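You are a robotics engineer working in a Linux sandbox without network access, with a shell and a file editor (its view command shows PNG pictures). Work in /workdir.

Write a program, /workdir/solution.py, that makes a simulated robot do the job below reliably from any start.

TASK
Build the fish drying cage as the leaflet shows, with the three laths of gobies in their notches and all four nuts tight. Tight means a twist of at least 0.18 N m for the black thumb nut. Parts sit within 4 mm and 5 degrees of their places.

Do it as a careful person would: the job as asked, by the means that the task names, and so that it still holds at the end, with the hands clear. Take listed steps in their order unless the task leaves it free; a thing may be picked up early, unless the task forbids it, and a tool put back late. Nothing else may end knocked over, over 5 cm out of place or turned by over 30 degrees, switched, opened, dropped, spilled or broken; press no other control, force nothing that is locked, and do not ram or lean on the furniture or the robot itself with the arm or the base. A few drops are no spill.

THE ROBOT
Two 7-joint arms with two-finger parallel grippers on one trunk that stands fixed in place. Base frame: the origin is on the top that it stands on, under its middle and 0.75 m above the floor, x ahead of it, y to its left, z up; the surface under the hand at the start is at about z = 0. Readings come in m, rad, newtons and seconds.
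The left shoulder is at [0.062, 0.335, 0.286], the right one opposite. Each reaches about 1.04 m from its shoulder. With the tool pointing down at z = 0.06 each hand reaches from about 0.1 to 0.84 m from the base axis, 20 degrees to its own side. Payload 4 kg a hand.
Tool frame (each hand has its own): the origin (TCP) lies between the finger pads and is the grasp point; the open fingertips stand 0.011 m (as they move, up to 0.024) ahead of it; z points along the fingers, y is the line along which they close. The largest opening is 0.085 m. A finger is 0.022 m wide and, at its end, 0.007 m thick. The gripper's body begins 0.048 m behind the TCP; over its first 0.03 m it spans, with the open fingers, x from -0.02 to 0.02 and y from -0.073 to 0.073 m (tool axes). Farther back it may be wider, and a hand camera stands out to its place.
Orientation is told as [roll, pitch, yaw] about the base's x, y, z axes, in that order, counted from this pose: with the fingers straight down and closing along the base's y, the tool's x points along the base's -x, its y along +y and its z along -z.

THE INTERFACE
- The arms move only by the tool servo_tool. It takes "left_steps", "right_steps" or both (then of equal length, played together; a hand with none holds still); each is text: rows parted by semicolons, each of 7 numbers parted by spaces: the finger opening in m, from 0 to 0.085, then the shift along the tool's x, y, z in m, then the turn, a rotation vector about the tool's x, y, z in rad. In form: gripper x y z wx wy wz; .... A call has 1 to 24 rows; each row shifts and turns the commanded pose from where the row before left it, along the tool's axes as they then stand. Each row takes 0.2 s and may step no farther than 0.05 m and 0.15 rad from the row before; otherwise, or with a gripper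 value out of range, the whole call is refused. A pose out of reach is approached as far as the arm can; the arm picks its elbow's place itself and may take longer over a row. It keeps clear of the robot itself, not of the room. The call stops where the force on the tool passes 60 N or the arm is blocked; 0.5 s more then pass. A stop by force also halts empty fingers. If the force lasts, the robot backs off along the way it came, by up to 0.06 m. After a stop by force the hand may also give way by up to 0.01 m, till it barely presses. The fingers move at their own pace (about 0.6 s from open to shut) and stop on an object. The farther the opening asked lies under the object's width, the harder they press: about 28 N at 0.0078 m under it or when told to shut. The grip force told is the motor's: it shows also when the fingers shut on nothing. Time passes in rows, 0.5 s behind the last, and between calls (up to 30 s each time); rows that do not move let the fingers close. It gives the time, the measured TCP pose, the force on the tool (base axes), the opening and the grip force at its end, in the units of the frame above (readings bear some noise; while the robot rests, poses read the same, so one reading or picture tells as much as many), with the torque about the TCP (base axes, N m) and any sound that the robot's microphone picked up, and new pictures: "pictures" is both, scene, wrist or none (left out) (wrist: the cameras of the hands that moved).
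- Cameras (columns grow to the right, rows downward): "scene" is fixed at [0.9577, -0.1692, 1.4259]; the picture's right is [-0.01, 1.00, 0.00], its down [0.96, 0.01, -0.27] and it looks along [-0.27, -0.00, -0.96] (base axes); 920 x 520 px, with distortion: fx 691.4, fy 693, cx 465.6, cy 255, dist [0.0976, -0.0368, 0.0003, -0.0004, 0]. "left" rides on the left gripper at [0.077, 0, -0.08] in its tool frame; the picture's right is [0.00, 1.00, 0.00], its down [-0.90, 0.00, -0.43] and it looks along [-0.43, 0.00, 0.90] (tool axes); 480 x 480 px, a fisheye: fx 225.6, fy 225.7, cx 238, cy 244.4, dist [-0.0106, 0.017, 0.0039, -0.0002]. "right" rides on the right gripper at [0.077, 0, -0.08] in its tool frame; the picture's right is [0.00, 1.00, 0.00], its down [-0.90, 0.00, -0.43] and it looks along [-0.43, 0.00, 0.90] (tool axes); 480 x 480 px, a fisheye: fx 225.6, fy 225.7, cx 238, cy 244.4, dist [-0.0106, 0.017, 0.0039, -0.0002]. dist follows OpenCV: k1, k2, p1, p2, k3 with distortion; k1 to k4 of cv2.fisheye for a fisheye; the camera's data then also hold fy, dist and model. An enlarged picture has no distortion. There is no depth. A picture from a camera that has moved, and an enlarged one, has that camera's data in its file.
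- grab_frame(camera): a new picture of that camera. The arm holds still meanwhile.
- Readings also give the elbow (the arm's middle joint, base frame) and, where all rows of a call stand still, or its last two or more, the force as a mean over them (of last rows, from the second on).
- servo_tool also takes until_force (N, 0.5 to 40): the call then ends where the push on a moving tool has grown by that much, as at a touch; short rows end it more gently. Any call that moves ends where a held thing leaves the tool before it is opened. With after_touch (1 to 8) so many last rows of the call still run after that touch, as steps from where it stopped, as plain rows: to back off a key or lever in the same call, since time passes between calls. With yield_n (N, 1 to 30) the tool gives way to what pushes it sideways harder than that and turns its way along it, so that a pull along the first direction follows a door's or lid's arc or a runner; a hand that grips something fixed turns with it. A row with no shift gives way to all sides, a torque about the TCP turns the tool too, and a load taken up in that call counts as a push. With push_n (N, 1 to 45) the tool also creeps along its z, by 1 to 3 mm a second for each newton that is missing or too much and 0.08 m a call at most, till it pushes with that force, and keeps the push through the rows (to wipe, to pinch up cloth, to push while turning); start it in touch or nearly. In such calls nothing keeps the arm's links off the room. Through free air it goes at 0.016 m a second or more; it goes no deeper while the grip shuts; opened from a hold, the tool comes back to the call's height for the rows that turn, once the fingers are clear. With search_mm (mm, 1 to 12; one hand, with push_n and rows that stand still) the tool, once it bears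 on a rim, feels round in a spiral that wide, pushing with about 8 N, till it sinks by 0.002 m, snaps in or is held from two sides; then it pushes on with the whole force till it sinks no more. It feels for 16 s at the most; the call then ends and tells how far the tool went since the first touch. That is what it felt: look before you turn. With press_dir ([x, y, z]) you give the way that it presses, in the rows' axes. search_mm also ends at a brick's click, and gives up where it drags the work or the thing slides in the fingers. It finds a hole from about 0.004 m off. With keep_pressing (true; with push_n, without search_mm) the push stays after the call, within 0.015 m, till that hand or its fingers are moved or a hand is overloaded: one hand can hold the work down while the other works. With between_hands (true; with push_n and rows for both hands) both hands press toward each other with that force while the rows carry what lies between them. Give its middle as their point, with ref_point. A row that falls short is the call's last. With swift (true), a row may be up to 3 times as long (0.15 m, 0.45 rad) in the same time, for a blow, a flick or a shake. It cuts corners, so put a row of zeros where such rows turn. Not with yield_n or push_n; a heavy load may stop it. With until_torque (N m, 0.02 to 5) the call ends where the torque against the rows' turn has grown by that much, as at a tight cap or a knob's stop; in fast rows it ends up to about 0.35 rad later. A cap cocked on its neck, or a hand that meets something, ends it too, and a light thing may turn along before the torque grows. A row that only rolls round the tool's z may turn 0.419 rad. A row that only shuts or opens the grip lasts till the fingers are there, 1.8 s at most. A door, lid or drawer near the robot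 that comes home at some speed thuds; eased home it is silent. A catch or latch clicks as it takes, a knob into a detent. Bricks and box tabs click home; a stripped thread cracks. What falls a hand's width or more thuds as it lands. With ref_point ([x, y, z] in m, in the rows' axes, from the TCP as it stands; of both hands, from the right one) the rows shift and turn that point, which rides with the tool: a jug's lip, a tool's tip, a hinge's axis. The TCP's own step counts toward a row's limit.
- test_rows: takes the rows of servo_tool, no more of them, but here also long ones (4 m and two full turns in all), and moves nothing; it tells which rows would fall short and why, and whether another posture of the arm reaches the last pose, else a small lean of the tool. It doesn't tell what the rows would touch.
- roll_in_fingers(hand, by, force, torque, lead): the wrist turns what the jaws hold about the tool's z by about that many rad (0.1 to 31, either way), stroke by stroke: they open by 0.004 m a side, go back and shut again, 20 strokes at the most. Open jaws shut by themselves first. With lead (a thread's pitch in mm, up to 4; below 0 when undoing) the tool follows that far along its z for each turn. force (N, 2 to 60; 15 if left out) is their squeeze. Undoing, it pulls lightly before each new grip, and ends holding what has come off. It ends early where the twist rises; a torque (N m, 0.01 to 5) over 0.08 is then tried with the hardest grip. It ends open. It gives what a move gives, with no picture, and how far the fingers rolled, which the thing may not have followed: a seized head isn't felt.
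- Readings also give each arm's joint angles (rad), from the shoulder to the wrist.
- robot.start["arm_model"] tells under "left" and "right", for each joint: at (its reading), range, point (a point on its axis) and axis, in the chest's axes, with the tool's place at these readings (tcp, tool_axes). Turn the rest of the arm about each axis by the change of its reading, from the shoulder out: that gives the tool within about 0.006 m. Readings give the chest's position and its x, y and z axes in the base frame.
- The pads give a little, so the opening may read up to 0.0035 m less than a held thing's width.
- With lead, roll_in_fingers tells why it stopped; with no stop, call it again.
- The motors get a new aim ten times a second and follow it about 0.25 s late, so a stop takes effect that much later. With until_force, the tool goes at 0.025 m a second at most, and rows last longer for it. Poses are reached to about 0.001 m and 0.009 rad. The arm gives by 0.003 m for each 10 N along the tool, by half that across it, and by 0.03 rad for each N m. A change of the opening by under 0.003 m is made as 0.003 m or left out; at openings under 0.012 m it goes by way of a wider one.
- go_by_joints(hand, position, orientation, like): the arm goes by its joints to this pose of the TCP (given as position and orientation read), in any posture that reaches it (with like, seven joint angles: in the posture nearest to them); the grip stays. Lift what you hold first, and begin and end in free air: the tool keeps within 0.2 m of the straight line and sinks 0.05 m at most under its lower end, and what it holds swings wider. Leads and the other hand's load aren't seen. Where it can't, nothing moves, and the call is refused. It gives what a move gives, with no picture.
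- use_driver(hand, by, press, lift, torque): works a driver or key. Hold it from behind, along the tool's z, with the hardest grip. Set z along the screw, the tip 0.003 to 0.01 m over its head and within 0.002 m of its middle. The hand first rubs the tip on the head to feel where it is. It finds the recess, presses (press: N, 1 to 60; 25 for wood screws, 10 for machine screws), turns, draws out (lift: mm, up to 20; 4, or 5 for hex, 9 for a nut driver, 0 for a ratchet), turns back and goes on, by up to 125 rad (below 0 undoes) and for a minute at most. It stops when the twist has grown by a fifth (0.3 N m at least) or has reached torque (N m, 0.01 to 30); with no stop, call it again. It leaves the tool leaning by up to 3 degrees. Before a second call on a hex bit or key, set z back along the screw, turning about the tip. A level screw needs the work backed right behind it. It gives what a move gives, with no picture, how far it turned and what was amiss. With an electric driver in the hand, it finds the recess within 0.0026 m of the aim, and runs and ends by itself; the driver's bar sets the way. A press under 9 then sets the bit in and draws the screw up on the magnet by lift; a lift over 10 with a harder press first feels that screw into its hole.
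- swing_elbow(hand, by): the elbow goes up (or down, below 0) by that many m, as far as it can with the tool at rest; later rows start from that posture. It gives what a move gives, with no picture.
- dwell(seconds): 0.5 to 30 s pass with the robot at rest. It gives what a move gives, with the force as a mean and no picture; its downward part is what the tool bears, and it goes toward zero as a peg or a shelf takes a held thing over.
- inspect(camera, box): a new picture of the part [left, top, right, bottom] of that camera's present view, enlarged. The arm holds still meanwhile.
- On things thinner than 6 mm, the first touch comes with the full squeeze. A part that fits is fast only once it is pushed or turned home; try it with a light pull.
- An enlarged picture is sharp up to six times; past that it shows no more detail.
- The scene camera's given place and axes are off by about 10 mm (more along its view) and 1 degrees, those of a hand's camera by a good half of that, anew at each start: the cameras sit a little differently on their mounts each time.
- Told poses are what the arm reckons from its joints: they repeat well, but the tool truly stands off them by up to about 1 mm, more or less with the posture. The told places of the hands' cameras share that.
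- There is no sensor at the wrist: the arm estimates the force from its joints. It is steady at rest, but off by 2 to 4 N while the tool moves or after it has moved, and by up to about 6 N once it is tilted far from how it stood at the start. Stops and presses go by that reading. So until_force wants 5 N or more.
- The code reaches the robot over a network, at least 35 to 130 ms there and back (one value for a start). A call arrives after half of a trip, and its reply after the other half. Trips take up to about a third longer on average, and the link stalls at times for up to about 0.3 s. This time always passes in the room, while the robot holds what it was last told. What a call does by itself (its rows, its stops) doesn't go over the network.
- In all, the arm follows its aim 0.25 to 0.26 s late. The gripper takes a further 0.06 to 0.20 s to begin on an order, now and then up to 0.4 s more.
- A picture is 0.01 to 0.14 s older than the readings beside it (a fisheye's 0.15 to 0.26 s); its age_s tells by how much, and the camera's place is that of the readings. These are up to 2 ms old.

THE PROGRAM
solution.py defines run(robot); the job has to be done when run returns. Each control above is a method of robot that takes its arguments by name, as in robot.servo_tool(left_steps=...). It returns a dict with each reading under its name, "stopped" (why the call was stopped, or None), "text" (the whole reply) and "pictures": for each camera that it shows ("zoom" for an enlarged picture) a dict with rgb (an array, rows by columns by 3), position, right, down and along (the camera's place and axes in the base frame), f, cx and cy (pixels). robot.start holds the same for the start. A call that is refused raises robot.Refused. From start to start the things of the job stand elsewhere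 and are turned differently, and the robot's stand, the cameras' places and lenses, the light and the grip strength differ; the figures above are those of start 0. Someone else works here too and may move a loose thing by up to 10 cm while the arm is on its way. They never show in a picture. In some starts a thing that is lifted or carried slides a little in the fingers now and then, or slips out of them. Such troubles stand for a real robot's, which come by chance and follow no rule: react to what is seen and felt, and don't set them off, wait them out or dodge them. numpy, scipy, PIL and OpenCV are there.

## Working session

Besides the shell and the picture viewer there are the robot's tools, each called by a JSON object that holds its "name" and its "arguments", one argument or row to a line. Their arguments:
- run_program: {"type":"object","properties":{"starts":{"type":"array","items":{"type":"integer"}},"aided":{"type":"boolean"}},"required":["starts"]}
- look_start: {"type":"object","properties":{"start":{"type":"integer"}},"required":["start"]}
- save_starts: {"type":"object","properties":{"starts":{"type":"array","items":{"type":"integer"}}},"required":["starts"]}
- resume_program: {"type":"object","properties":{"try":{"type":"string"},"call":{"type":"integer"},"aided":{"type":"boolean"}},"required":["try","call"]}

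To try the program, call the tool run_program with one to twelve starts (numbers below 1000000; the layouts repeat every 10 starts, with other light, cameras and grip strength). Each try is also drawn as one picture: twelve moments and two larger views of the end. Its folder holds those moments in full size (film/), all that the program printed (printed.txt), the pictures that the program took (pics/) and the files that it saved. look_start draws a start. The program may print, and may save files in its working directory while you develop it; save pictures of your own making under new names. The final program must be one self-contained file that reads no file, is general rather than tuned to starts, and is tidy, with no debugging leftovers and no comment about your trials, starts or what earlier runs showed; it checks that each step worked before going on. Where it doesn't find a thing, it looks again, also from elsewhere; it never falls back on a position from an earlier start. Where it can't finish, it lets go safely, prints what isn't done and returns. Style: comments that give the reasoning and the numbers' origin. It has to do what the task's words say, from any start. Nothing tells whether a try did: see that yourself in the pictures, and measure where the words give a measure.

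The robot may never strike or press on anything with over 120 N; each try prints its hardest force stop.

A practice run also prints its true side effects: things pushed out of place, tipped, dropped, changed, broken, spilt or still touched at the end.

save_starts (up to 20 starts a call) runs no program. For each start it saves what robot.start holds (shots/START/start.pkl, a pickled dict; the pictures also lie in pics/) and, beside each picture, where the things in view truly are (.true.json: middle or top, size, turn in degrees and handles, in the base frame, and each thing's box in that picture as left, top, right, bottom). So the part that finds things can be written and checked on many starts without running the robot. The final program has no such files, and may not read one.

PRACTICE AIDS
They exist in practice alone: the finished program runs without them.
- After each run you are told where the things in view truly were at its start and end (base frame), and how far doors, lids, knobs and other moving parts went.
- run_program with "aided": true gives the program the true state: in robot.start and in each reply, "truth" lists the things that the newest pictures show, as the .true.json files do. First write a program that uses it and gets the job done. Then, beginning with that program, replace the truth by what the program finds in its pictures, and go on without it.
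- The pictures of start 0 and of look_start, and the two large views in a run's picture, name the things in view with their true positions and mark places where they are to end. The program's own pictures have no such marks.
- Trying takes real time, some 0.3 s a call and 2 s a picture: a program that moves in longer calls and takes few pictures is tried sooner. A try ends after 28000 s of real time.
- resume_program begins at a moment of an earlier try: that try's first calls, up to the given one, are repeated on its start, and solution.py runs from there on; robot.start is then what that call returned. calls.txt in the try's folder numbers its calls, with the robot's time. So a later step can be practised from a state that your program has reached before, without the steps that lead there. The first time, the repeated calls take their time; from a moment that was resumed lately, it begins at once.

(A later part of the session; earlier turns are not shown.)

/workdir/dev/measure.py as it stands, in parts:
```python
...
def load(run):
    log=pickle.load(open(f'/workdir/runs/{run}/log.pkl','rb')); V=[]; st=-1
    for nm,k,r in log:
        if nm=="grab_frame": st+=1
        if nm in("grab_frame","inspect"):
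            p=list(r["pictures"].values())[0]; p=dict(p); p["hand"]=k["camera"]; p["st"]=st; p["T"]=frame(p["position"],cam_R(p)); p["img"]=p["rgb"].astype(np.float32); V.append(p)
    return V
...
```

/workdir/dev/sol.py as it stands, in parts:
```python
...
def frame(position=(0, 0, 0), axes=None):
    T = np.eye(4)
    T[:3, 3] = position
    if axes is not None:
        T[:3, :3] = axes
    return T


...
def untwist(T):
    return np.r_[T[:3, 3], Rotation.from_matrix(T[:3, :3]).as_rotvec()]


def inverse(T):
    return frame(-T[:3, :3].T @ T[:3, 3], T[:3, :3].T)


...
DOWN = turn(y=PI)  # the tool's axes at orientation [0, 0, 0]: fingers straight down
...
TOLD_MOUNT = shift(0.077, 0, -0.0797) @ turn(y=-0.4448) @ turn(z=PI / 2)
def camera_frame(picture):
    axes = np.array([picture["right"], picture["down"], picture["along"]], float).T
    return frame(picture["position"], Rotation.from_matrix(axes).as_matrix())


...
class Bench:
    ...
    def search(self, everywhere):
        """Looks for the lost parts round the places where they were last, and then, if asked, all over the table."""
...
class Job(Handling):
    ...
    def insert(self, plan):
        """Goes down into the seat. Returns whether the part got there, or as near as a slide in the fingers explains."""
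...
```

```bash
cd /workdir && cat src/80_job.py dev/hook.py dev/exp_job.py
```

```text
# ---------------------------------------------------------------- the job

# Where a part is tried, in turn, if it does not go in (mm). The fits catch from about 1 mm off, so the
# aim is tried twice and then on two rings round it.
SEARCH = [(0, 0)] * 2 + [(r * np.cos(a), r * np.sin(a)) for r, count in ((1.2, 5), (2.3, 9))
                         for a in 4 * PI * np.arange(count) / count]
TIGHT = 0.3  # N m; the task asks for 0.18, and the wrist's twist is only an estimate
# How far a seated part may be measured off (mm and mrad). The task allows 4 mm and 87 mrad; a part that
# rests on a rim is at least 4.5 mm high or 60 mrad aslant.
LEEWAY = np.array([3.5, 3.5, 3.8, 35, 35, 150]) * MM
SQUARE = np.radians(2.5)  # a post that is turned by more is put straight; that is half of what the task allows
PATIENCE = 6  # setbacks in a row before giving up


class Job(Handling):
    def __init__(self, robot):
        super().__init__(robot)
        self.steps = leaflet()

    def seats(self, kind=None):
        return [seat for step in self.steps for seat in step if kind in (None, seat.kind)]

    def cage(self):
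        return [self.bench.base] + [seat.plan.part for seat in self.seats() if seat.plan]

    # ---- fitting

    def seat_pose(self, plan):
        """Where the part has to go, as the two posts or panels that take it really stand within their play."""
        seat, nominal = plan.seat, self.bench.base.pose @ plan.seat.nominal
        if seat.kind in ("post", "roof", "nut"):
            return nominal @ plan.variant
        mouths = []
        for support in sorted(self.seats("long panel" if seat.kind == "lath" else "post"),
                              key=lambda other: np.linalg.norm(other.nominal[:2, 3] - seat.nominal[:2, 3]))[:2]:
            along = apply(inverse(seat.nominal), support.nominal[:3, 3])[0]
            # A groove's middle is 9 mm from its post's axis.
            along -= 0 if seat.kind == "lath" else np.sign(along) * 9 * MM
            found = inverse(nominal) @ support.plan.part.place() @ inverse(support.nominal @ support.plan.variant) @ seat.nominal
            mouths.append((along, *(apply(found, (along, 0, seat.entry))[:2] - (along, 0))))
        (a, xa, ya), (b, xb, yb) = mouths
        return nominal @ shift((xa + xb) / 2, (ya + yb) / 2) @ turn(z=(ya - yb) / (a - b)) @ plan.variant

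    def measure_base(self, views, lift=0.0):
        """The base is loose, and each arm reckons its place a little differently."""
        before = self.bench.base.pose
        if sum(map(len, contours(views, self.cage(), self.bench.bodies()))) < 150:  # the roof in a hand hides it
            return
        if self.bench.locate_cage(views, self.cage(), 3, lift) < 0.5:
            self.bench.base.pose = before
            raise Trouble("the base is not where it was")

    def height_left(self, plan):
        return plan.part.place()[2, 3] - self.seat_pose(plan)[2, 3]

    def study(self, plan, part):
        """The empty hand measures the base over a seat, with the arm much as it stands to fill it."""
        hand, over = plan.hand, self.planner.seated(plan) @ plan.grasp.pose
        self.rig.park(self.rig.other(hand))
        over[2, 3] = max(over[2, 3] + 0.06, EMPTY_CLEARANCE)
        views = self.observe_twice(hand, part, hand.within_reach(over))
        self.measure_base(views, lift=0.3)
        return views

    def lower(self, plan, height, **options):
        """Straight down till the part is this high over its seat. Returns whether it touched something first."""
        return self.rig.move(plan.hand, raised(plan.hand.aim, height - self.height_left(plan)), **options)

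    def insert(self, plan):
        """Goes down into the seat. Returns whether the part got there, or as near as a slide in the fingers explains."""
        entry = plan.seat.entry
        # 6 N is the gentlest stop that the arm's force estimate allows. A nut meets its thread 6 mm down the rod.
        touched = self.lower(plan, entry - 8 * MM, stride=0.002, rest=2, until_force=6)
        note(self.rig.count(), "   peck", touched, untwist(inverse(raised(self.seat_pose(plan), entry)) @ plan.part.place()) * 1e3, plan.hand.force)  # DEBUG
        if plan.part.kind == "nut":
            self.measure_hold(plan.hand, self.observe(plan.hand, plan.part))
            return self.height_left(plan) < entry - 3.5 * MM
        # The arm strays by a millimetre on a long way down, which would twist the posts; so it goes in stages.
        for height in np.arange(entry - 40 * MM, 15 * MM, -40 * MM):
            touched = touched or self.lower(plan, height, rest=2, until_force=10)
            if not touched:
                self.align(plan.hand, plan.part, raised(self.seat_pose(plan), self.height_left(plan)), within=0.9)
        touched = touched or self.lower(plan, -2.5 * MM, stride=0.003, until_force=6)
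        note("   home", touched, untwist(inverse(self.seat_pose(plan)) @ plan.part.place()) * 1e3, plan.hand.force)  # DEBUG
        return self.height_left(plan) < min(25 * MM, entry / 2)

    def level(self, plan, over):
        """A thin part that caught at one end has pivoted, unseen from edge on; set down beside its slots, it turns back."""
        aside = frame(over[:3, 3] + 7 * MM * over[:3, 1], over[:3, :3])
        self.rig.move(plan.hand, aside)
        self.lower(plan, plan.seat.entry - 14 * MM, stride=0.002, until_force=12)
        note("   levelled at", self.height_left(plan) * 1e3)  # DEBUG
        self.rig.move(plan.hand, aside, over, rest=2)

    def put(self, plan):
        rig, hand, part, seat = self.rig, plan.hand, plan.part, plan.seat
        rig.park(rig.other(hand))
        # The first look is from high enough to see the seat past the part; the second from just over it.
        target, safe = hand.load.tool_for(self.seat_pose(plan)), self.bench.clearance(part) - self.seat_pose(plan)[2, 3]
        rig.travel(hand, hand.within_reach(raised(target, max(seat.entry + 45 * MM, safe))), target[2, 3] + safe)
        views = self.observe(hand, part)
        SHOW(self, views, self.bench.parts, "far")  # DEBUG
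        share = self.measure_hold(hand, views)
        note(rig.count(), "far share %.2f" % share, untwist(hand.load.pose) * 1e3, hand.force)  # DEBUG
        self.measure_base(views)
        thin = plan.grasp.width < 10 * MM
        gap = seat.entry + (15 if thin else 9) * MM  # a thin part's depth in the fingers is less well seen
        if rig.move(hand, hand.load.tool_for(raised(self.seat_pose(plan), gap)), stride=0.01, rest=2, until_force=10):
            raise Trouble(f"the {part.kind} met something on its way down")
        views += self.observe(hand, part)
        SHOW(self, views[-1:], self.bench.parts, "hover")  # DEBUG
        for x, y in SEARCH:
            self.measure_base(views)
            self.align(hand, part, shift(x * MM, y * MM, gap) @ self.seat_pose(plan))
            over = hand.aim
            if self.insert(plan):
                break
            rig.move(hand, over, stride=0.02, rest=2)
            if thin:
                self.level(plan, over)
            views = self.observe(hand, part)
            self.measure_hold(hand, views)
        else:
            self.set_down(hand)
            raise Trouble(f"the {part.kind} does not go in")
        hand.load, seat.plan = None, plan
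        part.parent, part.pose = self.bench.base, inverse(self.bench.base.pose) @ self.seat_pose(plan)
        if part.kind == "nut":
            self.screw(plan)
        rig.set_grip(hand, plan.grasp.opening)
        rig.move(hand, raised(hand.aim, 0.05), stride=0.03)

    def screw(self, plan):
        """The M6 rods' pitch is 1 mm, and a nut has some 6 turns to go; one call makes two to three."""
        for _ in range(5):
            reply = self.rig.call("roll_in_fingers", hand=plan.hand.name, by=31, torque=TIGHT, lead=1.0)
            note("   roll", plan.hand.pose[:3, 3] * 1e3, plan.hand.force)  # DEBUG
            plan.hand.aim = plan.hand.pose
            if reply["stopped"]:
                break
        plan.tight = "torque asked for" in (reply["stopped"] or "")

    # ---- checking

    def inspect(self, seat):
        """Measures a part in the cage from two places and returns how far it is off (in the seat's axes).

        A part that does not sit is booked as loose again, so that it will be taken and put in anew.
        """
        bench, plan = self.bench, seat.plan
        part, seated = plan.part, seat.nominal @ plan.variant
        views = self.study(plan, part)
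        spans = {"post": (2.5, 2.5, 8, 0, 0, 120), "nut": (1.5, 1.5, 14, 0, 0, 0), "roof": (1.5, 1.5, 9, 80, 60, 0),
                 "lath": (2.5, 2.5, 9, 0, 80, 30)}.get(part.kind, (1.5, 1.5, 9, 0, 0, 0))
        freedom = np.array({"post": (1, 1, 0.7, 3, 3, 50), "nut": (1, 1, 3, 1, 1, 0)}.get(part.kind, (1.5, 1.5, 1, 8, 8, 15)))
        share = refit(views, part, part, spans, freedom, bench.bodies(), 0.04)
        off = untwist(inverse(seated) @ part.pose)
        note(self.rig.count(), "   placed", part.kind, "share %.2f" % share, off * 1e3)  # DEBUG
        SHOW(self, views, bench.parts, "placed")  # DEBUG
        if share < SURE - 0.1:
            seat.plan = None
            part.lose()
            raise Trouble(f"the {part.kind} is not in its place")
        if (np.abs(off) < LEEWAY).all():
            # Its height is now known better than it is seen, and will tell the base's in later pictures.
            part.pose = seated @ twist(off * (1, 1, 0, 1, 1, 1))
            fit(views, [part], {part: freedom * (1, 1, 0, 1, 1, 1)}, bench.bodies(), (0.7, 0.5, 0.3))
        elif part.kind == "nut":
            plan.tight = False  # it has caught the thread and must not be pulled
        else:
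            seat.plan, part.strayed = None, True
            part.attach(None)
            raise Trouble(f"the {part.kind} does not sit")
        plan.seen = True
        return off

    def regrip(self, plan, grasp):
        """Shuts the fingers on a part in the cage."""
        hand, part = plan.hand, plan.part
        hand.grip = grasp.opening
        self.rig.travel(hand, raised(part.place() @ grasp.pose, 0.05))
        self.measure_base(self.observe(hand, part))
        problem = self.close_on(hand, part, grasp, part.place() @ grasp.pose)
        if problem:
            raise Trouble(problem)

    def release(self, hand, grasp):
        self.rig.set_grip(hand, grasp.opening)
        self.rig.move(hand, raised(hand.aim, 0.05), stride=0.03)

    def square(self, seat):
        """A panel that brushes a groove's wall turns the post; it is taken by two corners and turned back."""
        plan, hand, post = seat.plan, seat.plan.hand, seat.plan.part
        yaw = self.inspect(seat)[5]
        plan.tries += 1
        plan.final = abs(yaw) < SQUARE or plan.tries > 3 and abs(yaw) < 2 * SQUARE
        if plan.final:
            return
        # The corners beside the grooves are 33.6 mm apart; 5 mm outward, the pads clear the panels.
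        grasps = [Grasp(shift(-3.5 * MM, -3.5 * MM, (POST_HEIGHT - 12) * MM) @ turn(z=a) @ DOWN, 33.6) for a in (PI / 4, -3 * PI / 4)]
        grasp = min(grasps, key=lambda grasp: strain(hand, post.place() @ grasp.pose))
        self.regrip(plan, grasp)
        axis = shift(*post.place()[:3, 3])
        self.rig.move(hand, axis @ turn(z=-yaw) @ inverse(axis) @ hand.aim, rest=2)
        post.pose = post.pose @ turn(z=-yaw)
        self.release(hand, grasp)

    def tighten(self, seat):
        """Once all four nuts are on, each is tried again: the later ones may have drawn the roof down."""
        plan = seat.plan
        plan.tries += 1
        self.rig.park(self.rig.other(plan.hand))
        self.regrip(plan, plan.grasp)
        self.screw(plan)
        self.release(plan.hand, plan.grasp)
        self.inspect(seat)
        plan.final = plan.tight
        if not plan.tight:
            raise Trouble("a nut does not come tight")

    # ---- the order of work

    def fill(self, seats):
        """Brings a part to one of these seats."""
        kind = seats[0].kind
        loose = [part for part in self.bench.of_kind(kind) if part not in self.cage()]
        legs, plan = self.planner.choose(loose, seats)
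        if plan is None:
            for part in loose:
                if part.parent is None:
                    part.lose()
            raise Trouble(f"no hand can bring a {kind} to its place" if loose else f"a {kind} is not to be seen")
        note("plan", [(hand.name, untwist(grasp.pose) * (1e3, 1e3, 1e3, 57.3, 57.3, 57.3), grasp.width * 1e3) for hand, grasp in legs] if legs[1:] else "")  # DEBUG
        if not legs[0][0].load:
            if kind == "roof":  # once in the hand, it hides the cage
                self.study(plan, Body(kind, self.planner.seated(plan)))
            self.pick(legs[0][0], plan.part, legs[0][1])
        for (giver, _), (taker, grasp) in zip(legs, legs[1:]):
            self.hand_over(giver, taker, grasp)
        self.put(plan)

    def next_task(self):
        """What is to be done next, as a method and its arguments; None when the cage is finished."""
        if not self.bench.base:
            return (self.bench.survey,)
        for seat in self.seats():
            if seat.plan and not seat.plan.seen:
                return self.inspect, seat
        for seats in self.steps:
            empty = [seat for seat in seats if not seat.plan]
            if empty and seats[0].kind == "roof":  # the last moment at which the posts can be got at
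                for seat in self.seats("post"):
                    if not seat.plan.final:
                        return self.square, seat
            if empty:
                return self.fill, empty
        unsure = [seat for seat in self.seats("nut") if not seat.plan.final]
        return (self.tighten, min(unsure, key=lambda seat: seat.plan.tries)) if unsure else None

    def rise(self):
        for hand in self.rig.hands:
            self.rig.move(hand, hand.within_reach(raised(hand.aim, max(LOOKOUT + 0.07 * bool(hand.load) - hand.aim[2, 3], 0))))

    def recover(self, setbacks):
        """After a setback nothing is taken for granted: lost parts are sought, and the cage is checked."""
        self.rise()
        for hand in self.rig.hands:
            if hand.load and setbacks % 3 == 0:  # a new grasp may do better
                self.set_down(hand)
        if not self.bench.base:
            return
        self.bench.search(everywhere=setbacks in (2, 4))
        views = self.bench.find_cage(self.cage())
        for seat in self.seats("lath"):  # they lie loose in their notches
            if seat.plan and not still_there(views, seat.plan.part, self.bench.bodies()):
                seat.plan.part.lose()
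                seat.plan = None

    def build(self):
        setbacks = 0
        for _ in range(120):  # 16 parts and their checks make about 45 tasks
            try:
                if setbacks:
                    self.recover(setbacks)
                task = self.next_task()
                if task is None:
                    return
                SNAP(self, task)  # DEBUG
                task[0](*task[1:])
                setbacks = 0
            except Trouble as trouble:
                print("Setback:", trouble)
                note("SETBACK", self.rig.count(), trouble)  # DEBUG
                setbacks += 1
                if setbacks > PATIENCE:
                    return

    def finish(self):
        """Lets go of whatever is still held, clears the hands and tells what is left undone."""
        try:
            self.rise()
            for hand in self.rig.hands:
                if hand.load:
                    self.set_down(hand)
                self.rig.park(hand)
        except Trouble as trouble:
            print("Setback:", trouble)
        undone = [f"a {seat.kind} is missing" for seat in self.seats() if not (seat.plan and seat.plan.seen)]
        undone += ["a nut is not known to be tight" for seat in self.seats("nut") if seat.plan and not seat.plan.final]
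        print("Not done: " + "; ".join(undone) if undone else "The cage is built and all four nuts are tight.")


def run(robot):
    job = Job(robot)
    job.build()
    job.finish()
def SHOW(*a): pass  # DEBUG
def SNAP(*a): pass  # DEBUG


# ======================= development hook (not part of the final program)
import pickle as _pickle, time as _time, traceback as _tb
class _Logged:
    def __init__(s, robot):
        s._r = robot; s.start = robot.start; s.Refused = robot.Refused; s.log = [("start", {}, s._strip(robot.start))]; s.t0=_time.time(); s.spent={}; s.first=s.log[0][2]; s.offset=0; s.t=0
    def _strip(s, r):
        r = dict(r)
        if r.get("pictures"):
            r["pictures"] = {c: dict(p, rgb=cv2.imencode(".png", np.asarray(p["rgb"]))[1]) for c, p in r["pictures"].items()}
        return r
    def __getattr__(s, name):
        f = getattr(s._r, name)
        def g(**k):
            t=_time.time()
            try: r = f(**k)
            except s.Refused as e:
                s.log.append((name, k, {"refused": str(e)})); print("REFUSED", name, e); raise
            s.spent[name]=s.spent.get(name,0)+_time.time()-t
            s.log.append((name, k, s._strip(r))); s.t=r.get('t',s.t)
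            if r.get("stopped") or name in ("roll_in_fingers",) or "search_mm" in k or "sound" in r["text"].lower():
                note("   call", len(s.log)-1, name, "STOP", str(r.get("stopped")).replace("the force on the tool changed by as much as was asked; the commanded pose now lies on the row's line, as far along as the tool got","touch"), "|", " / ".join(l for l in r["text"].split("\n") if not l.startswith(("left_","right_","chest","left joints","right joints","stopped in")))[:400])
            return r
        return g
def _wrap(fn):
    def run(robot):
        L = _Logged(robot)
        try: fn(L)
        except Exception: note(_tb.format_exc()); print(_tb.format_exc().strip().split('\n')[-1][:200])
        finally:
            import os; note("cwd", os.getcwd())
            _pickle.dump(L.log, open("log.pkl", "wb")); open("notes.txt", "w").write("\n".join(NOTES)+"\n")
            print("real s", round(_time.time()-L.t0), "cpu", round(_time.process_time()), {k:round(v) for k,v in L.spent.items()}, "calls", len(L.log))
    return run
def _draw(view, bodies, blockers, up=1.25):
    im = cv2.resize(view.rgb.astype(np.uint8), None, fx=up, fy=up, interpolation=cv2.INTER_CUBIC)
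    for c in contours([view], bodies, blockers):
        off, st = c.nearest_edges(0.3e-3); ok = (np.abs(off) < np.maximum(1, 0.5e-3 * c.scale)) & (st > FAINT)
        for u, cr, o in zip(c.pixels, c.crease, ok):
            cv2.circle(im, tuple(int(a) for a in np.round(((u + .5) * up - .5) * 16)), 13, ((0, 255, 0) if not cr else (0, 200, 255)) if o else (255, 0, 0), -1, cv2.LINE_AA, 4)
    return im
def SHOW(job, views, bodies, label):
    im = np.hstack([_draw(v, bodies, getattr(job, "bench", job).bodies()) for v in views[:6]])
    cv2.imwrite("v%04d_%s.jpg" % (int(job.rig.count()[1:]), label), im[..., ::-1], [cv2.IMWRITE_JPEG_QUALITY, 88])
def SNAP(job, task=None):
    if not job.bench.base: return
    parts = job.bench.kit; L = job.rig.robot; H = job.rig.hands
    def pl(p): return (H.index(p.hand), parts.index(p.part), top_grasps(p.part.kind).index(p.grasp), p.variant, (p.seen, p.tight, p.final, p.tries))
    st = dict(start=L.first, bench={k: v for k, v in job.bench.__dict__.items() if isinstance(v, (float, np.ndarray))}, hands=[(h.camera.pose, h.aim, h.grip) for h in H],
              parts=[(p.kind, p.place(), p.lost, p.strayed) for p in parts], holders=[(h.pose, h.shape.boxes) for h in job.bench.holders],
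              loads=[h.load and (parts.index(h.load.part), all_grasps(h.load.part.kind).index(h.load.grasp), h.load.pose, h.load.home) for h in H],
              seats=[[pl(s.plan) if s.plan else None for s in step] for step in job.steps])
    n = len(L.log) - 1 + L.offset
    _pickle.dump(st, open("state%04d.pkl" % n, "wb")); note("== state", n, "t", job.rig.robot.t, task[0].__name__ if task else "")
def _load(job, st):
    H = job.rig.hands
    for h, (c, a, g) in zip(H, st["hands"]): h.camera.pose, h.aim, h.grip = c, a, g
    b = job.bench; b.__dict__.update(st["bench"]); b.kit = [Part(v[0], v[1]) for v in st["parts"]]; b.holders = []
    for p, v in zip(b.kit, st["parts"]):
        if v[2:]: p.lost, p.strayed = v[2:]
    b.base = b.of_kind("base")[0]
    for T, boxes in st["holders"]:
        sh = Shape(); sh.boxes = list(boxes / MM); b.holders.append(Body("holder", T, shape=sh.finish()))
    for h, v in zip(H, st.get("loads", ())):
        if v:
            p = b.kit[v[0]]; h.load = Hold(h, p, all_grasps(p.kind)[v[1]]); h.load.pose, h.load.home = v[2:]
    for step, S in zip(job.steps, st["seats"]):
        for s, v in zip(step, S):
            if v:
                p = b.kit[v[1]]
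                if isinstance(v[2], dict): g = min(top_grasps(p.kind), key=lambda g: np.abs(g.pose - v[2]["pose"]).sum()); flags = (True, False, False, 0)
                else: g, flags = top_grasps(p.kind)[v[2]], v[4]
                s.plan = q = Plan(H[v[0]], p, g, s, v[3]); p.attach(b.base); q.seen, q.tight, q.final, q.tries = flags
def _start():
    import os, re
    return int(re.search(r"start(\d+)", os.getcwd()).group(1))
def _drop(job, hand, poses, row):
    """Follows the poses and lets go in mid-move at the given row, as a slip would."""
    rig, hold = job.rig, hand.load
    row = min(row, len(poses) - 1); poses = (poses + poses[-1:] * 2)[:row + 2]
    text = hand.steps(poses[:row]); hand.grip = hold.grasp.opening + 0.01; text += "; " + hand.steps(poses[row:])
    r = rig.call("servo_tool", **{hand.name + "_steps": text})
    if r["stopped"]: hand.aim = hand.pose
    hand.load = None; hold.part.lose(); rig.call("dwell", seconds=1.5)
    note("DROP", rig.count(), hold.part.kind, "row", row, "at", hold.part.pose[:3, 3] * 1e3)
def _resume(robot, run, n):
    st = _pickle.load(open("/workdir/runs/%s/state%04d.pkl" % (run, n), "rb"))
    robot.first = st["start"]; robot.offset = n
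    robot.start = dict(st["start"], pictures={c: dict(p, rgb=cv2.imdecode(p["rgb"], 1)) for c, p in st["start"]["pictures"].items()})
    job = Job(robot); job.rig.call("dwell", seconds=0.5); _load(job, st)
    return job
run=_wrap(run)
```

```bash
cd /workdir && cat dev/lab.py dev/cases.py dev/t10.py dev/t11.py dev/drops.py && ls runs | tail -14 && python3 - <<'E'
import pickle,sys,glob
sys.path.insert(0,'dev')
import numpy as np
from sol import *
np.set_printoptions(precision=2,suppress=True,linewidth=200)
for d in sorted(glob.glob('runs/018_*')):
    L=pickle.load(open(d+'/log.pkl','rb'))
    if d.endswith('82'): print(L[0][2].keys()); print(L[0][2].get('text','')[:1500])
    out={}
    last={}
    for name,k,r in L:
        for h in ('left','right'):
            if h+'_position' in r: last[h]=frame(r[h+'_position'],Rotation.from_euler('xyz',r[h+'_orientation']).as_matrix())@DOWN
        if name in('start','grab_frame'):
            for c,p in r['pictures'].items():
                if c in last: out.setdefault(c,[]).append(untwist(inverse(TOLD_MOUNT)@inverse(last[c])@camera_frame(p))*1e3)
    for c,v in out.items():
        v=np.array(v); print(d[-7:],c,len(v),'mean',v.mean(0),'sd',v.std(0),'first',v[0]-v.mean(0))
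E
```

```text
"""dev: load the current sources, a state and the views of a run"""
import sys; sys.path.insert(0,'/workdir/dev')
from replay import *
import importlib.util, os
def module(path="/workdir/solution.py"):
    spec=importlib.util.spec_from_file_location("S",path); S=importlib.util.module_from_spec(spec); spec.loader.exec_module(S)
    S.SHOW=lambda *a:None; S.SNAP=lambda *a:None
    return S
def job_at(S,run,n,first=None,last=None):
    """the job as of state n, and the views of calls first..last"""
    rp=Replay(run); job=S.Job(rp); S._load(job,pickle.load(open(f'/workdir/runs/{run}/state{n:04d}.pkl','rb')))
    V={}; rig=job.rig
    if first:
        rp.i=first-3
        for name,k,r in rp.log[first-2:last+1]:
            if "refused" in r: rp.i+=1; continue
            r=rig.call(name,**k)
            if name in("grab_frame","inspect") and k["camera"]!="scene" and rp.i>=first:
                V[rp.i]=rig.view(rig.hands[k["camera"]=="right"],list(r["pictures"].values())[0])
    return job,V
"""dev: the pick / held / far moments of runs, with truth"""
from lab import *
import re,glob
from scipy.spatial.transform import Rotation
NAME={'post':'post','short panel':'short','long panel':'long','lath':'lath','roof':'roof','nut':'nut'}
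def cases(prefix,kinds):
    for f in sorted(glob.glob('/workdir/runs/'+prefix+'*/notes.txt')):
        run=f.split('/')[-2]; c=None; state=None
        for l in open(f):
            if l.startswith('== state'): state=int(l.split()[2])
            if l.startswith('SETBACK'): break
            m=re.search(r'#(\d+) pick (.*?) (left|right) share.*\[(.*)\]',l)
            if m: c=dict(run=run,state=state,pick=int(m.group(1)),kind=m.group(2),hand=m.group(3),at=np.array(re.findall(r'-?[\d.]+',m.group(4)),float)*1e-3)
            m=re.search(r'#(\d+) +held share.*-> \[(.*)\]',l)
            if m: c['held']=int(m.group(1)); c['h0']=np.array(m.group(2).split(),float)*1e-3
            m=re.search(r'#(\d+) far share',l)
            if m and c and 'far' not in c:
                c['far']=int(m.group(1))
                if c['kind'] in kinds: yield c
def burst(log,i):
    j=i
    while log[j][0]!='grab_frame': j-=1
    return j,i
def truth_at(log,i,kind,near):
    for j in range(i,i-6,-1):
        t=[x for x in log[j][2].get('truth') or [] if NAME[kind] in x['name']]
        t=[x for x in t if np.linalg.norm(np.array(x['centre'])-near)<0.03]
        if t: return t[0]
def views_at(S,job,log,i):
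    rp=job.rig.robot; a,b=burst(log,i); k=a
    while 'left_position' not in log[k][2]: k-=1
    rp.i=k-1; V=[]
    for name,kw,r in log[k:b+1]:
        r=job.rig.call(name,**kw)
        if rp.i>=a: V.append(job.rig.view(job.rig.hands[kw['camera']=='right'],list(r['pictures'].values())[0]))
    return V
from cases import *
S=module(); np.set_printoptions(precision=1,suppress=True,linewidth=200); E={}
import time; t0=time.time()
kinds=sys.argv[1].split(',')
def variant(name,V,hold,B):
    pivot=0 if hold.grasp.width<0.01 else 80
    if name=='a':
        for _ in range(2): s=S.refit(V,hold.part,hold,(2,0,10,0,pivot,0),(0.3,0.2,0.2,3,2,2),B,0.03)
    if name=='b':
        for _ in range(2): s=S.refit(V,hold.part,hold,(0,0,10,0,pivot,0),(0.3,0.2,2,3,2,2),B,0.01)
    if name=='c':
        first=hold.pose; R=[]
        for dz in range(0,22,3):
            hold.pose=first@S.shift(z=dz*1e-3); S.fit(V,[hold.part],{hold:(0.3,0.2,1.5,3,2,2)},B,(1.0,0.7,0.5,0.3)); R.append((S.agreement(V,hold.part,B)[0]+0.02*(dz==0),hold.pose))
        s,hold.pose=max(R,key=lambda r:r[0])
    return s
for c in list(cases('017',kinds))+list(cases('015',kinds)):
    job,_=job_at(S,c['run'],c['state']); log=job.rig.robot.log; hand=job.rig.hands[c['hand']=='right']
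    part=min(job.bench.of_kind(c['kind']),key=lambda p:np.linalg.norm(p.place()[:3,3]-c['at']))
    V=views_at(S,job,log,c['held']); part.pose[:3,3]=c['at']
    g=min(S.top_grasps(c['kind']),key=lambda g:np.abs((part.pose@g.pose)[:3,:3]-hand.pose[:3,:3]).sum())
    hold=hand.load=S.Hold(hand,part,g); hold.pose=S.twist(c['h0']); B=job.bench.bodies()
    S.refit(V,part,hold,(4,0,0,0,0,0),(1,0.4,0.1,3,1,4),B,0.01); h0=hold.pose
    def err(i):
        mid=S.apply(part.place(),part.shape.middle); t=truth_at(log,i,c['kind'],mid)
        return hand.pose[:3,:3].T@(mid-t['centre'])*1e3 if t else np.full(3,np.nan)
    e0=err(c['held'])
    V=views_at(S,job,log,c['far']); hold.pose=h0; slide=e0-err(c['far']); out=[]
    for name in 'abc':
        hold.pose=h0; s=variant(name,V,hold,B); e=err(c['far']); E.setdefault(name,[]).append([*e,s]); out.append((name,round(float(s),2),(e-e0*(0,0,1))[[0,2]]))
    if abs(slide[2])>2 or abs(e0[0])>1.8 or max(np.abs(o[2]).max() for o in out)>2.2: print(c['run'],c['far'],c['kind'],'e0',e0,'slide %.1f'%slide[2],*[f"{a} {b} {d}" for a,b,d in out])
for n in E: A=np.array(E[n]); print(n,len(A),np.nanmean(A,0),np.nanstd(A,0),np.percentile(A[:,3],[0,10,50])*100)
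from drops import *
import time
from cases import NAME
S=module(); np.set_printoptions(precision=0,suppress=True,linewidth=200)
D=drops(sys.argv[3] if sys.argv[3:] else '016'); kinds=sys.argv[1].split(','); ims=[]
sel=[j for j,d in enumerate(D) if d['kind'] in kinds or str(j) in kinds]
for j in sel:
    d=D[j]; job,V=job_at(S,d['run'],d['state'],d['state']+3,d['last']); V=list(V.values()); log=job.rig.robot.log; b=job.bench
    lost=min([p for p in b.kit if p.lost and p.kind==d['kind']],key=lambda p:np.linalg.norm(p.pose[:3,3]-d['at']))
    centre=S.apply(lost.pose,lost.shape.middle); t0=time.time(); S.NOTES.clear()
    T=[]
    for i in range(d['state'],d['last']+1): T=log[i][2].get('truth') or T
    T={}
    for i in range(d['state'],d['last']+1):
        for x in log[i][2].get('truth') or []:
            if NAME[d['kind']] in x['name']: T[tuple(x['centre'])]=x
    b.steadied(V); b.review(V,np.r_[centre[:2],0.04])
    share,pose=S.find_stray(V,centre,d['kind'],b.bodies())
    new=[x for x in T.values() if all(np.linalg.norm(S.apply(p.place(),p.shape.middle)-x['centre'])>0.004 for p in b.of_kind(d['kind']))]
    if pose is None: print(j,d['kind'],'none',[(x['centre'],x['tilt']) for x in new]); continue
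    body=S.Body(d['kind'],pose); mid=S.apply(pose,body.shape.middle)
    x=min(new,key=lambda x:np.linalg.norm(mid-x['centre'])) if new else None
    print(j,d['run'][-2:],d['kind'],'%.2f'%share,'tilt %.0f'%np.degrees(np.arccos(np.clip(pose[2,2],-1,1))),x and (x['tilt'],np.array(x['centre'])*1e3,(mid-x['centre'])*1e3),'%.0fs'%(time.time()-t0),*[' '.join(n.split()) for n in S.NOTES if len(sys.argv)>2 and sys.argv[2]=='v'],flush=True)
    v=max(V,key=lambda v:v.focal[0]*v.inside(v.project(S.apply(pose,body.shape.corners))).all()); im=draw(S,v,[body],b.bodies()+[body],2)
    c=np.clip(v.project(mid)[0]*2,190,960-190).astype(int); im=im[c[1]-190:c[1]+190,c[0]-190:c[0]+190].copy(); cv2.putText(im,f"{j} {share:.2f}",(4,16),0,.6,(255,0,255),2); ims.append(im)
sheet(ims,'/tmp/f_%s.png'%kinds[0].replace(' ',''),5)
from lab import *
import re
def drops(prefix='016'):
    out=[]
    for run in sorted(os.listdir('/workdir/runs')):
        if not run.startswith(prefix): continue
        L=open(f'/workdir/runs/{run}/notes.txt').read().split('\n')
        for i,l in enumerate(L):
            if l.startswith('DROP'):
                try:
                    st=[m for m in L[i:i+4] if m.startswith('== state')][0]; lk=[m for m in L[i:i+5] if m.startswith('LOOKED')][0]
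                except IndexError: continue
                kind=re.match(r'DROP #\d+ (.*) row',l).group(1)
                at=np.array([float(x) for x in re.findall(r'-?[\d.]+',l.split(' at ')[1])])*1e-3
                out.append(dict(run=run,kind=kind,state=int(st.split()[2]),last=int(lk.split('#')[1]),at=at))
    return out
if __name__=="__main__":
    D=drops(); print(len(D))
    for kind in ("post","short panel","long panel","lath","nut","roof"):
        ims=[]
        for j,d in enumerate(D):
            if d['kind']!=kind: continue
            log=load_log(d['run']); z=[unpack(r)['pictures']['zoom']['rgb'] for n,k,r in log[d['state']:d['last']+1] if n=='inspect']
            im=cv2.resize(z[0][...,:3],(380,380),interpolation=cv2.INTER_AREA); cv2.putText(im,f"{j} {d['run'][-2:]} {kind} {z[0].shape[0]}",(4,16),0,.5,(255,0,255),1); ims.append(im)
        print(kind,len(ims))
        sheet(ims[:24],f"/tmp/d_{kind.replace(' ','')}.png",6 if len(ims)>12 else 4)
017_start69
017_start70
018_start71
018_start72
018_start73
018_start74
018_start75
018_start76
018_start78
018_start79
018_start80
018_start81
018_start82
018_start83
start71 right 110 mean [-0.05  0.34  0.02  0.52 -1.03  0.75] sd [0.24 0.18 0.15 0.67 0.73 0.66] first [ 0.01 -0.48  0.03 -0.76  0.35  0.84]
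start71 left 141 mean [ 0.2   0.43  0.25 -0.5  -1.    1.15] sd [0.36 0.23 0.18 0.74 0.71 0.64] first [-0.1  -0.74 -0.07  0.49  0.89  0.24]
start72 right 100 mean [ 0.19  0.05 -0.17  0.01  0.82 -0.77] sd [0.18 0.21 0.16 0.76 0.64 0.65] first [-0.19  0.22  0.3  -0.83 -0.58 -0.53]
start72 left 151 mean [ 0.22 -0.19 -0.11  0.45  0.32 -0.89] sd [0.27 0.21 0.18 0.7  0.71 0.6 ] first [-0.72  0.24  0.25 -0.79 -0.43 -0.24]
start73 right 249 mean [ 0.13  0.15 -0.05 -0.35 -0.53  0.64] sd [0.2  0.2  0.18 0.72 0.59 0.59] first [-0.44  0.01 -0.15  1.42  0.21 -0.76]
start73 left 29 mean [ 0.26  0.13  0.1  -0.62 -0.1   0.83] sd [0.22 0.35 0.19 0.56 0.63 0.63] first [-0.7  -0.57 -0.02  0.7  -0.24  0.26]
start74 right 133 mean [-0.2   0.1  -0.05  0.12 -0.06  0.04] sd [0.24 0.27 0.2  0.67 0.59 0.58] first [ 0.45 -0.15 -0.08  0.31  0.37 -0.54]
start74 left 41 mean [-0.29  0.05  0.11 -0.03 -0.11  0.08] sd [0.38 0.42 0.19 0.64 0.55 0.68] first [ 0.69  0.43  0.18  0.13 -0.57  0.61]
start75 right 170 mean [ 0.18  0.25  0.07  0.2   0.37 -1.95] sd [0.28 0.24 0.17 0.84 0.82 0.63] first [-0.28 -0.52 -0.2   0.1   0.83  0.85]
start75 left 25 mean [ 0.24  0.35  0.28 -0.25  0.17 -1.61] sd [0.38 0.36 0.17 0.71 0.89 0.58] first [-0.5  -0.92 -0.16 -0.11  1.78  0.89]
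start76 right 110 mean [-0.29  0.02 -0.08 -1.62  0.58 -0.83] sd [0.19 0.27 0.18 0.8  1.13 0.76] first [ 0.54 -0.6  -0.09  2.41 -1.77  0.71]
start76 left 142 mean [-0.55  0.07  0.16 -0.1   2.04 -0.37] sd [0.23 0.39 0.23 1.4  0.78 0.68] first [ 1.31  0.11  0.16  0.89 -3.45 -1.13]
start78 right 155 mean [ 0.19 -0.05 -0.1  -0.48  0.41  0.61] sd [0.26 0.27 0.17 0.98 0.93 0.73] first [-0.4   0.61  0.36  1.55 -1.63 -0.86]
start78 left 25 mean [ 0.2  -0.17  0.09  0.33  0.03  0.42] sd [0.56 0.44 0.24 0.95 0.95 0.91] first [-1.1   0.43  0.19  1.2  -1.54 -0.71]
start79 right 309 mean [-0.02 -0.02 -0.09 -0.09 -0.72  1.  ] sd [0.28 0.24 0.18 0.83 0.73 0.62] first [ 0.07  0.5   0.15  1.31  2.22 -0.29]
start79 left 59 mean [-0.01 -0.13  0.05 -0.13 -0.62  1.08] sd [0.42 0.37 0.22 0.77 0.77 0.6 ] first [-0.04  0.54  0.25  0.42 -0.62  0.75]
start80 right 135 mean [-0.14  0.21 -0.02 -0.31  0.42  0.05] sd [0.27 0.24 0.18 0.61 0.71 0.68] first [ 0.44 -0.35 -0.38  0.51 -1.27 -0.18]
start80 left 38 mean [-0.16  0.21  0.13 -0.26  0.07 -0.18] sd [0.39 0.36 0.19 0.99 0.78 0.64] first [ 0.86 -0.04 -0.49  0.8  -0.62 -0.64]
start81 right 119 mean [-0.29  0.11  0.    0.17 -0.85 -0.3 ] sd [0.26 0.28 0.18 1.12 0.71 0.64] first [ 0.49 -0.66 -0.11  0.79  1.44 -0.06]
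start81 left 39 mean [-0.32  0.22  0.25 -1.08 -0.1   0.22] sd [0.46 0.33 0.21 0.8  1.17 0.87] first [ 0.72  0.1  -0.37  1.35  1.42  0.03]
dict_keys(['stopped', 'text', 't', 'left_position', 'left_orientation', 'left_force', 'left_moment', 'left_opening', 'left_gripper_force', 'left_joint angles', 'left_elbow', 'right_position', 'right_orientation', 'right_force', 'right_moment', 'right_opening', 'right_gripper_force', 'right_joint angles', 'right_elbow', 'chest position', 'chest axes', 'truth', 'pictures', 'arm_model'])
t: 0.0
left_position: [0.4665, 0.2785, 0.3229]
left_orientation: [0.0, 0.0, 0.0]
left_force: [0.0, 0.0, 0.0]
left_moment: [0.0, 0.0, 0.0]
left_opening: 0.0853
left_gripper_force: 0.0
left_joint angles: [-0.658, 0.499, -1.243, 1.499, 0.473, 1.48, 2.553]
left_elbow: [0.209, 0.4581, 0.6581]
right_position: [0.499, -0.3357, 0.2441]
right_orientation: [0.0, 0.0, -0.002]
right_force: [0.0, 0.0, 0.0]
right_moment: [0.0, 0.0, 0.0]
right_opening: 0.0853
right_gripper_force: 0.0
right_joint angles: [-0.668, 0.578, -1.051, 1.59, 0.518, 1.278, 2.676]
right_elbow: [0.2309, -0.4759, 0.6412]
chest position: [-0.0001, 0.0, 0.2858]
chest axes: [[1.0, 0.0, 0.0], [0.0, 1.0, 0.0], [0.0, 0.0, 1.0]]
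start82 right 99 mean [ 0.21 -0.2   7.92 -1.79  0.65 -0.76] sd [0.24 0.2  0.16 1.01 0.82 0.8 ] first [-0.65  0.58  0.13  2.75  0.02 -1.09]
start82 left 32 mean [ 0.23  0.07  0.11 -0.78  0.68 -1.38] sd [0.42 0.25 0.24 1.1  0.95 0.77] first [-0.53  0.03  0.16  2.28 -0.25 -0.06]
start83 right 214 mean [ 0.21  0.18  0.01 -0.03 -0.27 -0.48] sd [0.26 0.22 0.17 0.77 0.67 0.67] first [-0.57 -0.06 -0.12  1.11  1.12  0.36]
start83 left 23 mean [ 0.3   0.2   0.2  -0.3  -0.05 -0.46] sd [0.25 0.4  0.21 0.63 0.73 0.69] first [-0.3  -0.64 -0.19  0.51  0.37  1.37]
```

```bash
cd /workdir && python3 - <<'E'
import re,glob,collections
S=collections.defaultdict(list)
for f in sorted(glob.glob('runs/01[578]*/notes.txt')):
    kind=None;n=0
    for l in open(f):
        m=re.search(r'pick (.*?) (left|right) share',l)
        if m:
            if kind and n: S[kind].append((n,f[5:8]+f[14:16]))
            kind=m.group(1);n=0
        if ' peck ' in l: n+=1
    if kind and n: S[kind].append((n,f[5:8]+f[14:16]))
for k,v in S.items(): print(k,len(v),[x for x in v if x[0]>1])
E
sed -i "s/list(cases('017',kinds))+list(cases('015',kinds))/list(cases('018',kinds))+list(cases('017',kinds))+list(cases('015',kinds))/" dev/t10.py; cd dev; timeout 550 python3 t10.py "short panel,long panel"
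```

```text
post 119 [(2, '01522'), (7, '01527'), (2, '01760'), (2, '01762'), (2, '01763'), (2, '01768'), (2, '01769'), (2, '01770'), (2, '01874'), (10, '01882')]
short panel 58 [(2, '01523'), (2, '01527'), (2, '01527'), (2, '01762')]
long panel 55 [(2, '01532'), (2, '01760'), (32, '01762'), (2, '01766'), (2, '01766'), (7, '01881')]
lath 69 []
roof 22 [(11, '01529')]
nut 30 [(2, '01522'), (2, '01522'), (2, '01526'), (4, '01526'), (2, '01871'), (6, '01872'), (2, '01873'), (7, '01873'), (2, '01875'), (4, '01876'), (4, '01879'), (7, '01883'), (4, '01883')]
018_start72 229 short panel e0 [-0.6  0.7 -0.1] slide 2.8 a 0.99 [-0.1 -2.8] b 0.99 [ 0.  -4.5] c 1.01 [-0.2 -3.3]
018_start72 282 short panel e0 [-0.6  0.1 -0. ] slide 0.7 a 0.98 [-0.3 -0.7] b 0.99 [ 0.  -4.8] c 1.01 [-0.2 -2.7]
018_start73 343 long panel e0 [0.2 0.1 0. ] slide 3.5 a 0.92 [-0.8 -3.5] b 0.95 [-0.4  0.3] c 0.97 [-0.4  0.3]
018_start73 387 long panel e0 [0.3 0.6 0.2] slide 3.2 a 0.93 [-1.5 -3.2] b 0.97 [-1.2  0. ] c 0.99 [-1.2 -0. ]
018_start74 379 long panel e0 [-0.7  0.2  0.4] slide 5.3 a 0.94 [-0.  -0.1] b 0.94 [0.  0.2] c 0.95 [0.1 0. ]
018_start75 326 long panel e0 [-0.2  0.5 -0.4] slide 3.5 a 0.94 [-0.4  0.9] b 0.94 [-0.6  0.5] c 0.95 [-0.6  0.5]
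018_start76 292 short panel e0 [-0.9 -0.9  1. ] slide 1.1 a 0.98 [-0.1 -1.2] b 0.99 [ 0.2 -4.1] c 1.0 [-0.  -1.9]
018_start78 249 short panel e0 [0.3 0.7 1.1] slide 1.2 a 0.95 [ 0.3 -1.2] b 0.98 [ 0.9 -5.5] c 0.97 [ 0.6 -3.5]
018_start78 298 short panel e0 [0.3 0.1 0.6] slide 0.8 a 0.94 [ 0.3 -0.9] b 0.94 [ 0.7 -4.1] c 0.96 [ 0.5 -2.7]
018_start79 233 short panel e0 [-0.1 -0.4 -0.6] slide 0.1 a 0.97 [-0.2 -0.2] b 0.98 [ 0.2 -3.1] c 0.99 [-0. -1.]
018_start79 373 long panel e0 [ 0.  -0.6 -0.8] slide -0.9 a 0.88 [-0.8  0.8] b 0.89 [-0.9  0.7] c 0.91 [-0.2  5.2]
018_start80 237 short panel e0 [-0.   0.4  0.1] slide 0.5 a 0.94 [-0.9 -0.7] b 0.94 [-0.6 -2.6] c 0.96 [-0.7 -1.9]
018_start80 286 short panel e0 [0.1 0.2 0.4] slide 0.2 a 0.94 [-0.5 -0.3] b 0.97 [-0.2 -3.7] c 0.96 [-0.4 -2.1]
018_start81 294 short panel e0 [ 0.4 -0.   0.4] slide 0.8 a 0.97 [-0.1 -0.8] b 0.96 [-0.  -2.5] c 0.98 [-0.1 -1.7]
018_start81 380 long panel e0 [ 0.4  0.2 -0.8] slide 13.8 a 0.8 [  6.  -13.7] b 0.85 [  5.5 -16.4] c 0.89 [  5.3 -15.4]
018_start83 240 short panel e0 [-0.1 -0.1  0.5] slide 6.7 a 0.97 [ 0.5 -6.6] b 0.96 [ 0.  -3.1] c 0.98 [ 0.1 -3.6]
018_start83 289 short panel e0 [-0.  -0.8 -0.3] slide 4.5 a 0.98 [-0.4 -4.5] b 0.98 [-0.5 -3.7] c 1.0 [-0.6 -3.2]
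017_start61 215 short panel e0 [-0.8  0.2  0.6] slide 0.6 a 0.9 [-1.1 -0.7] b 0.89 [-0.8 -2.4] c 0.91 [-0.9 -1.6]
017_start62 280 short panel e0 [-0.1 -0.2  0.2] slide 0.4 a 0.95 [-0.3 -0.5] b 0.95 [ 0.  -2.9] c 0.96 [-0.1 -2.3]
017_start62 338 long panel e0 [-2.8  0.3  2.3] slide -0.7 a 0.91 [-1.   0.8] b 0.86 [-3.   0.8] c 0.91 [-2.3  5.3]
017_start64 223 short panel e0 [-0.2 -1.7 -0.8] slide 3.9 a 0.99 [ 0.9 -3.9] b 0.99 [ 0.9 -3.9] c 1.01 [ 0.9 -3.5]
017_start64 266 short panel e0 [-0.3 -0.7 -0.8] slide 0.3 a 1.0 [ 0.8 -0.5] b 0.99 [ 1.3 -3.3] c 1.01 [ 1.1 -2.3]
017_start64 349 long panel e0 [-0.4 -1.9  0.2] slide 13.6 a 0.96 [ 0.4 -3. ] b 0.99 [ 0.5 -1.6] c 0.99 [ 0.5 -1.6]
017_start69 226 short panel e0 [-0.9 -2.   0.3] slide -0.0 a 0.99 [ 0.5 -0.1] b 0.99 [ 0.6 -2.6] c 1.01 [ 0.5 -2.1]
017_start69 273 short panel e0 [-0.8 -1.4  1. ] slide 1.0 a 0.99 [ 0.3 -1.1] b 0.99 [ 0.6 -3.8] c 1.01 [ 0.6 -3.2]
015_start23 256 short panel e0 [-0.1 -0.1  1.2] slide 18.2 a 0.96 [ 0.3 -8. ] b 0.96 [ 0.1 -6.3] c 0.98 [ 0.4 -9.3]
015_start26 260 short panel e0 [-0.1 -0.6  0.5] slide 0.3 a 0.98 [-0.4 -0.4] b 0.97 [-0.1 -3.1] c 0.99 [-0.3 -1.3]
015_start27 285 short panel e0 [-0.5  0.3  0.4] slide 0.5 a 0.91 [-0.5 -0.5] b 0.91 [-0.5 -1. ] c 0.93 [-0.8  2.3]
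015_start27 348 short panel e0 [-0.5  0.1  0.5] slide 6.7 a 0.9 [ 0.1 -6.4] b 0.92 [-0.5 -0.2] c 0.94 [-0.4 -1. ]
015_start32 308 long panel e0 [-0.7 -0.  -0. ] slide 3.9 a 0.85 [ 0.4 -4. ] b 0.94 [-0.7  0.4] c 0.96 [-0.7  0.2]
015_start32 346 long panel e0 [-0.6 -0.6  0.3] slide 3.5 a 0.86 [ 0.4 -3.6] b 0.95 [-0.4  0.2] c 0.97 [-0.4  0.1]
a 113 [-0.2  0.  -0.5  1. ] [0.8 0.6 2.  0. ] [79.8 91.2 96.6]
b 113 [-0.2  0.  -0.9  1. ] [0.8 0.6 2.1 0. ] [81.4 91.9 97. ]
c 113 [-0.2  0.  -0.5  1. ] [0.7 0.5 2.1 0. ] [89.1 94.1 98.7]
```

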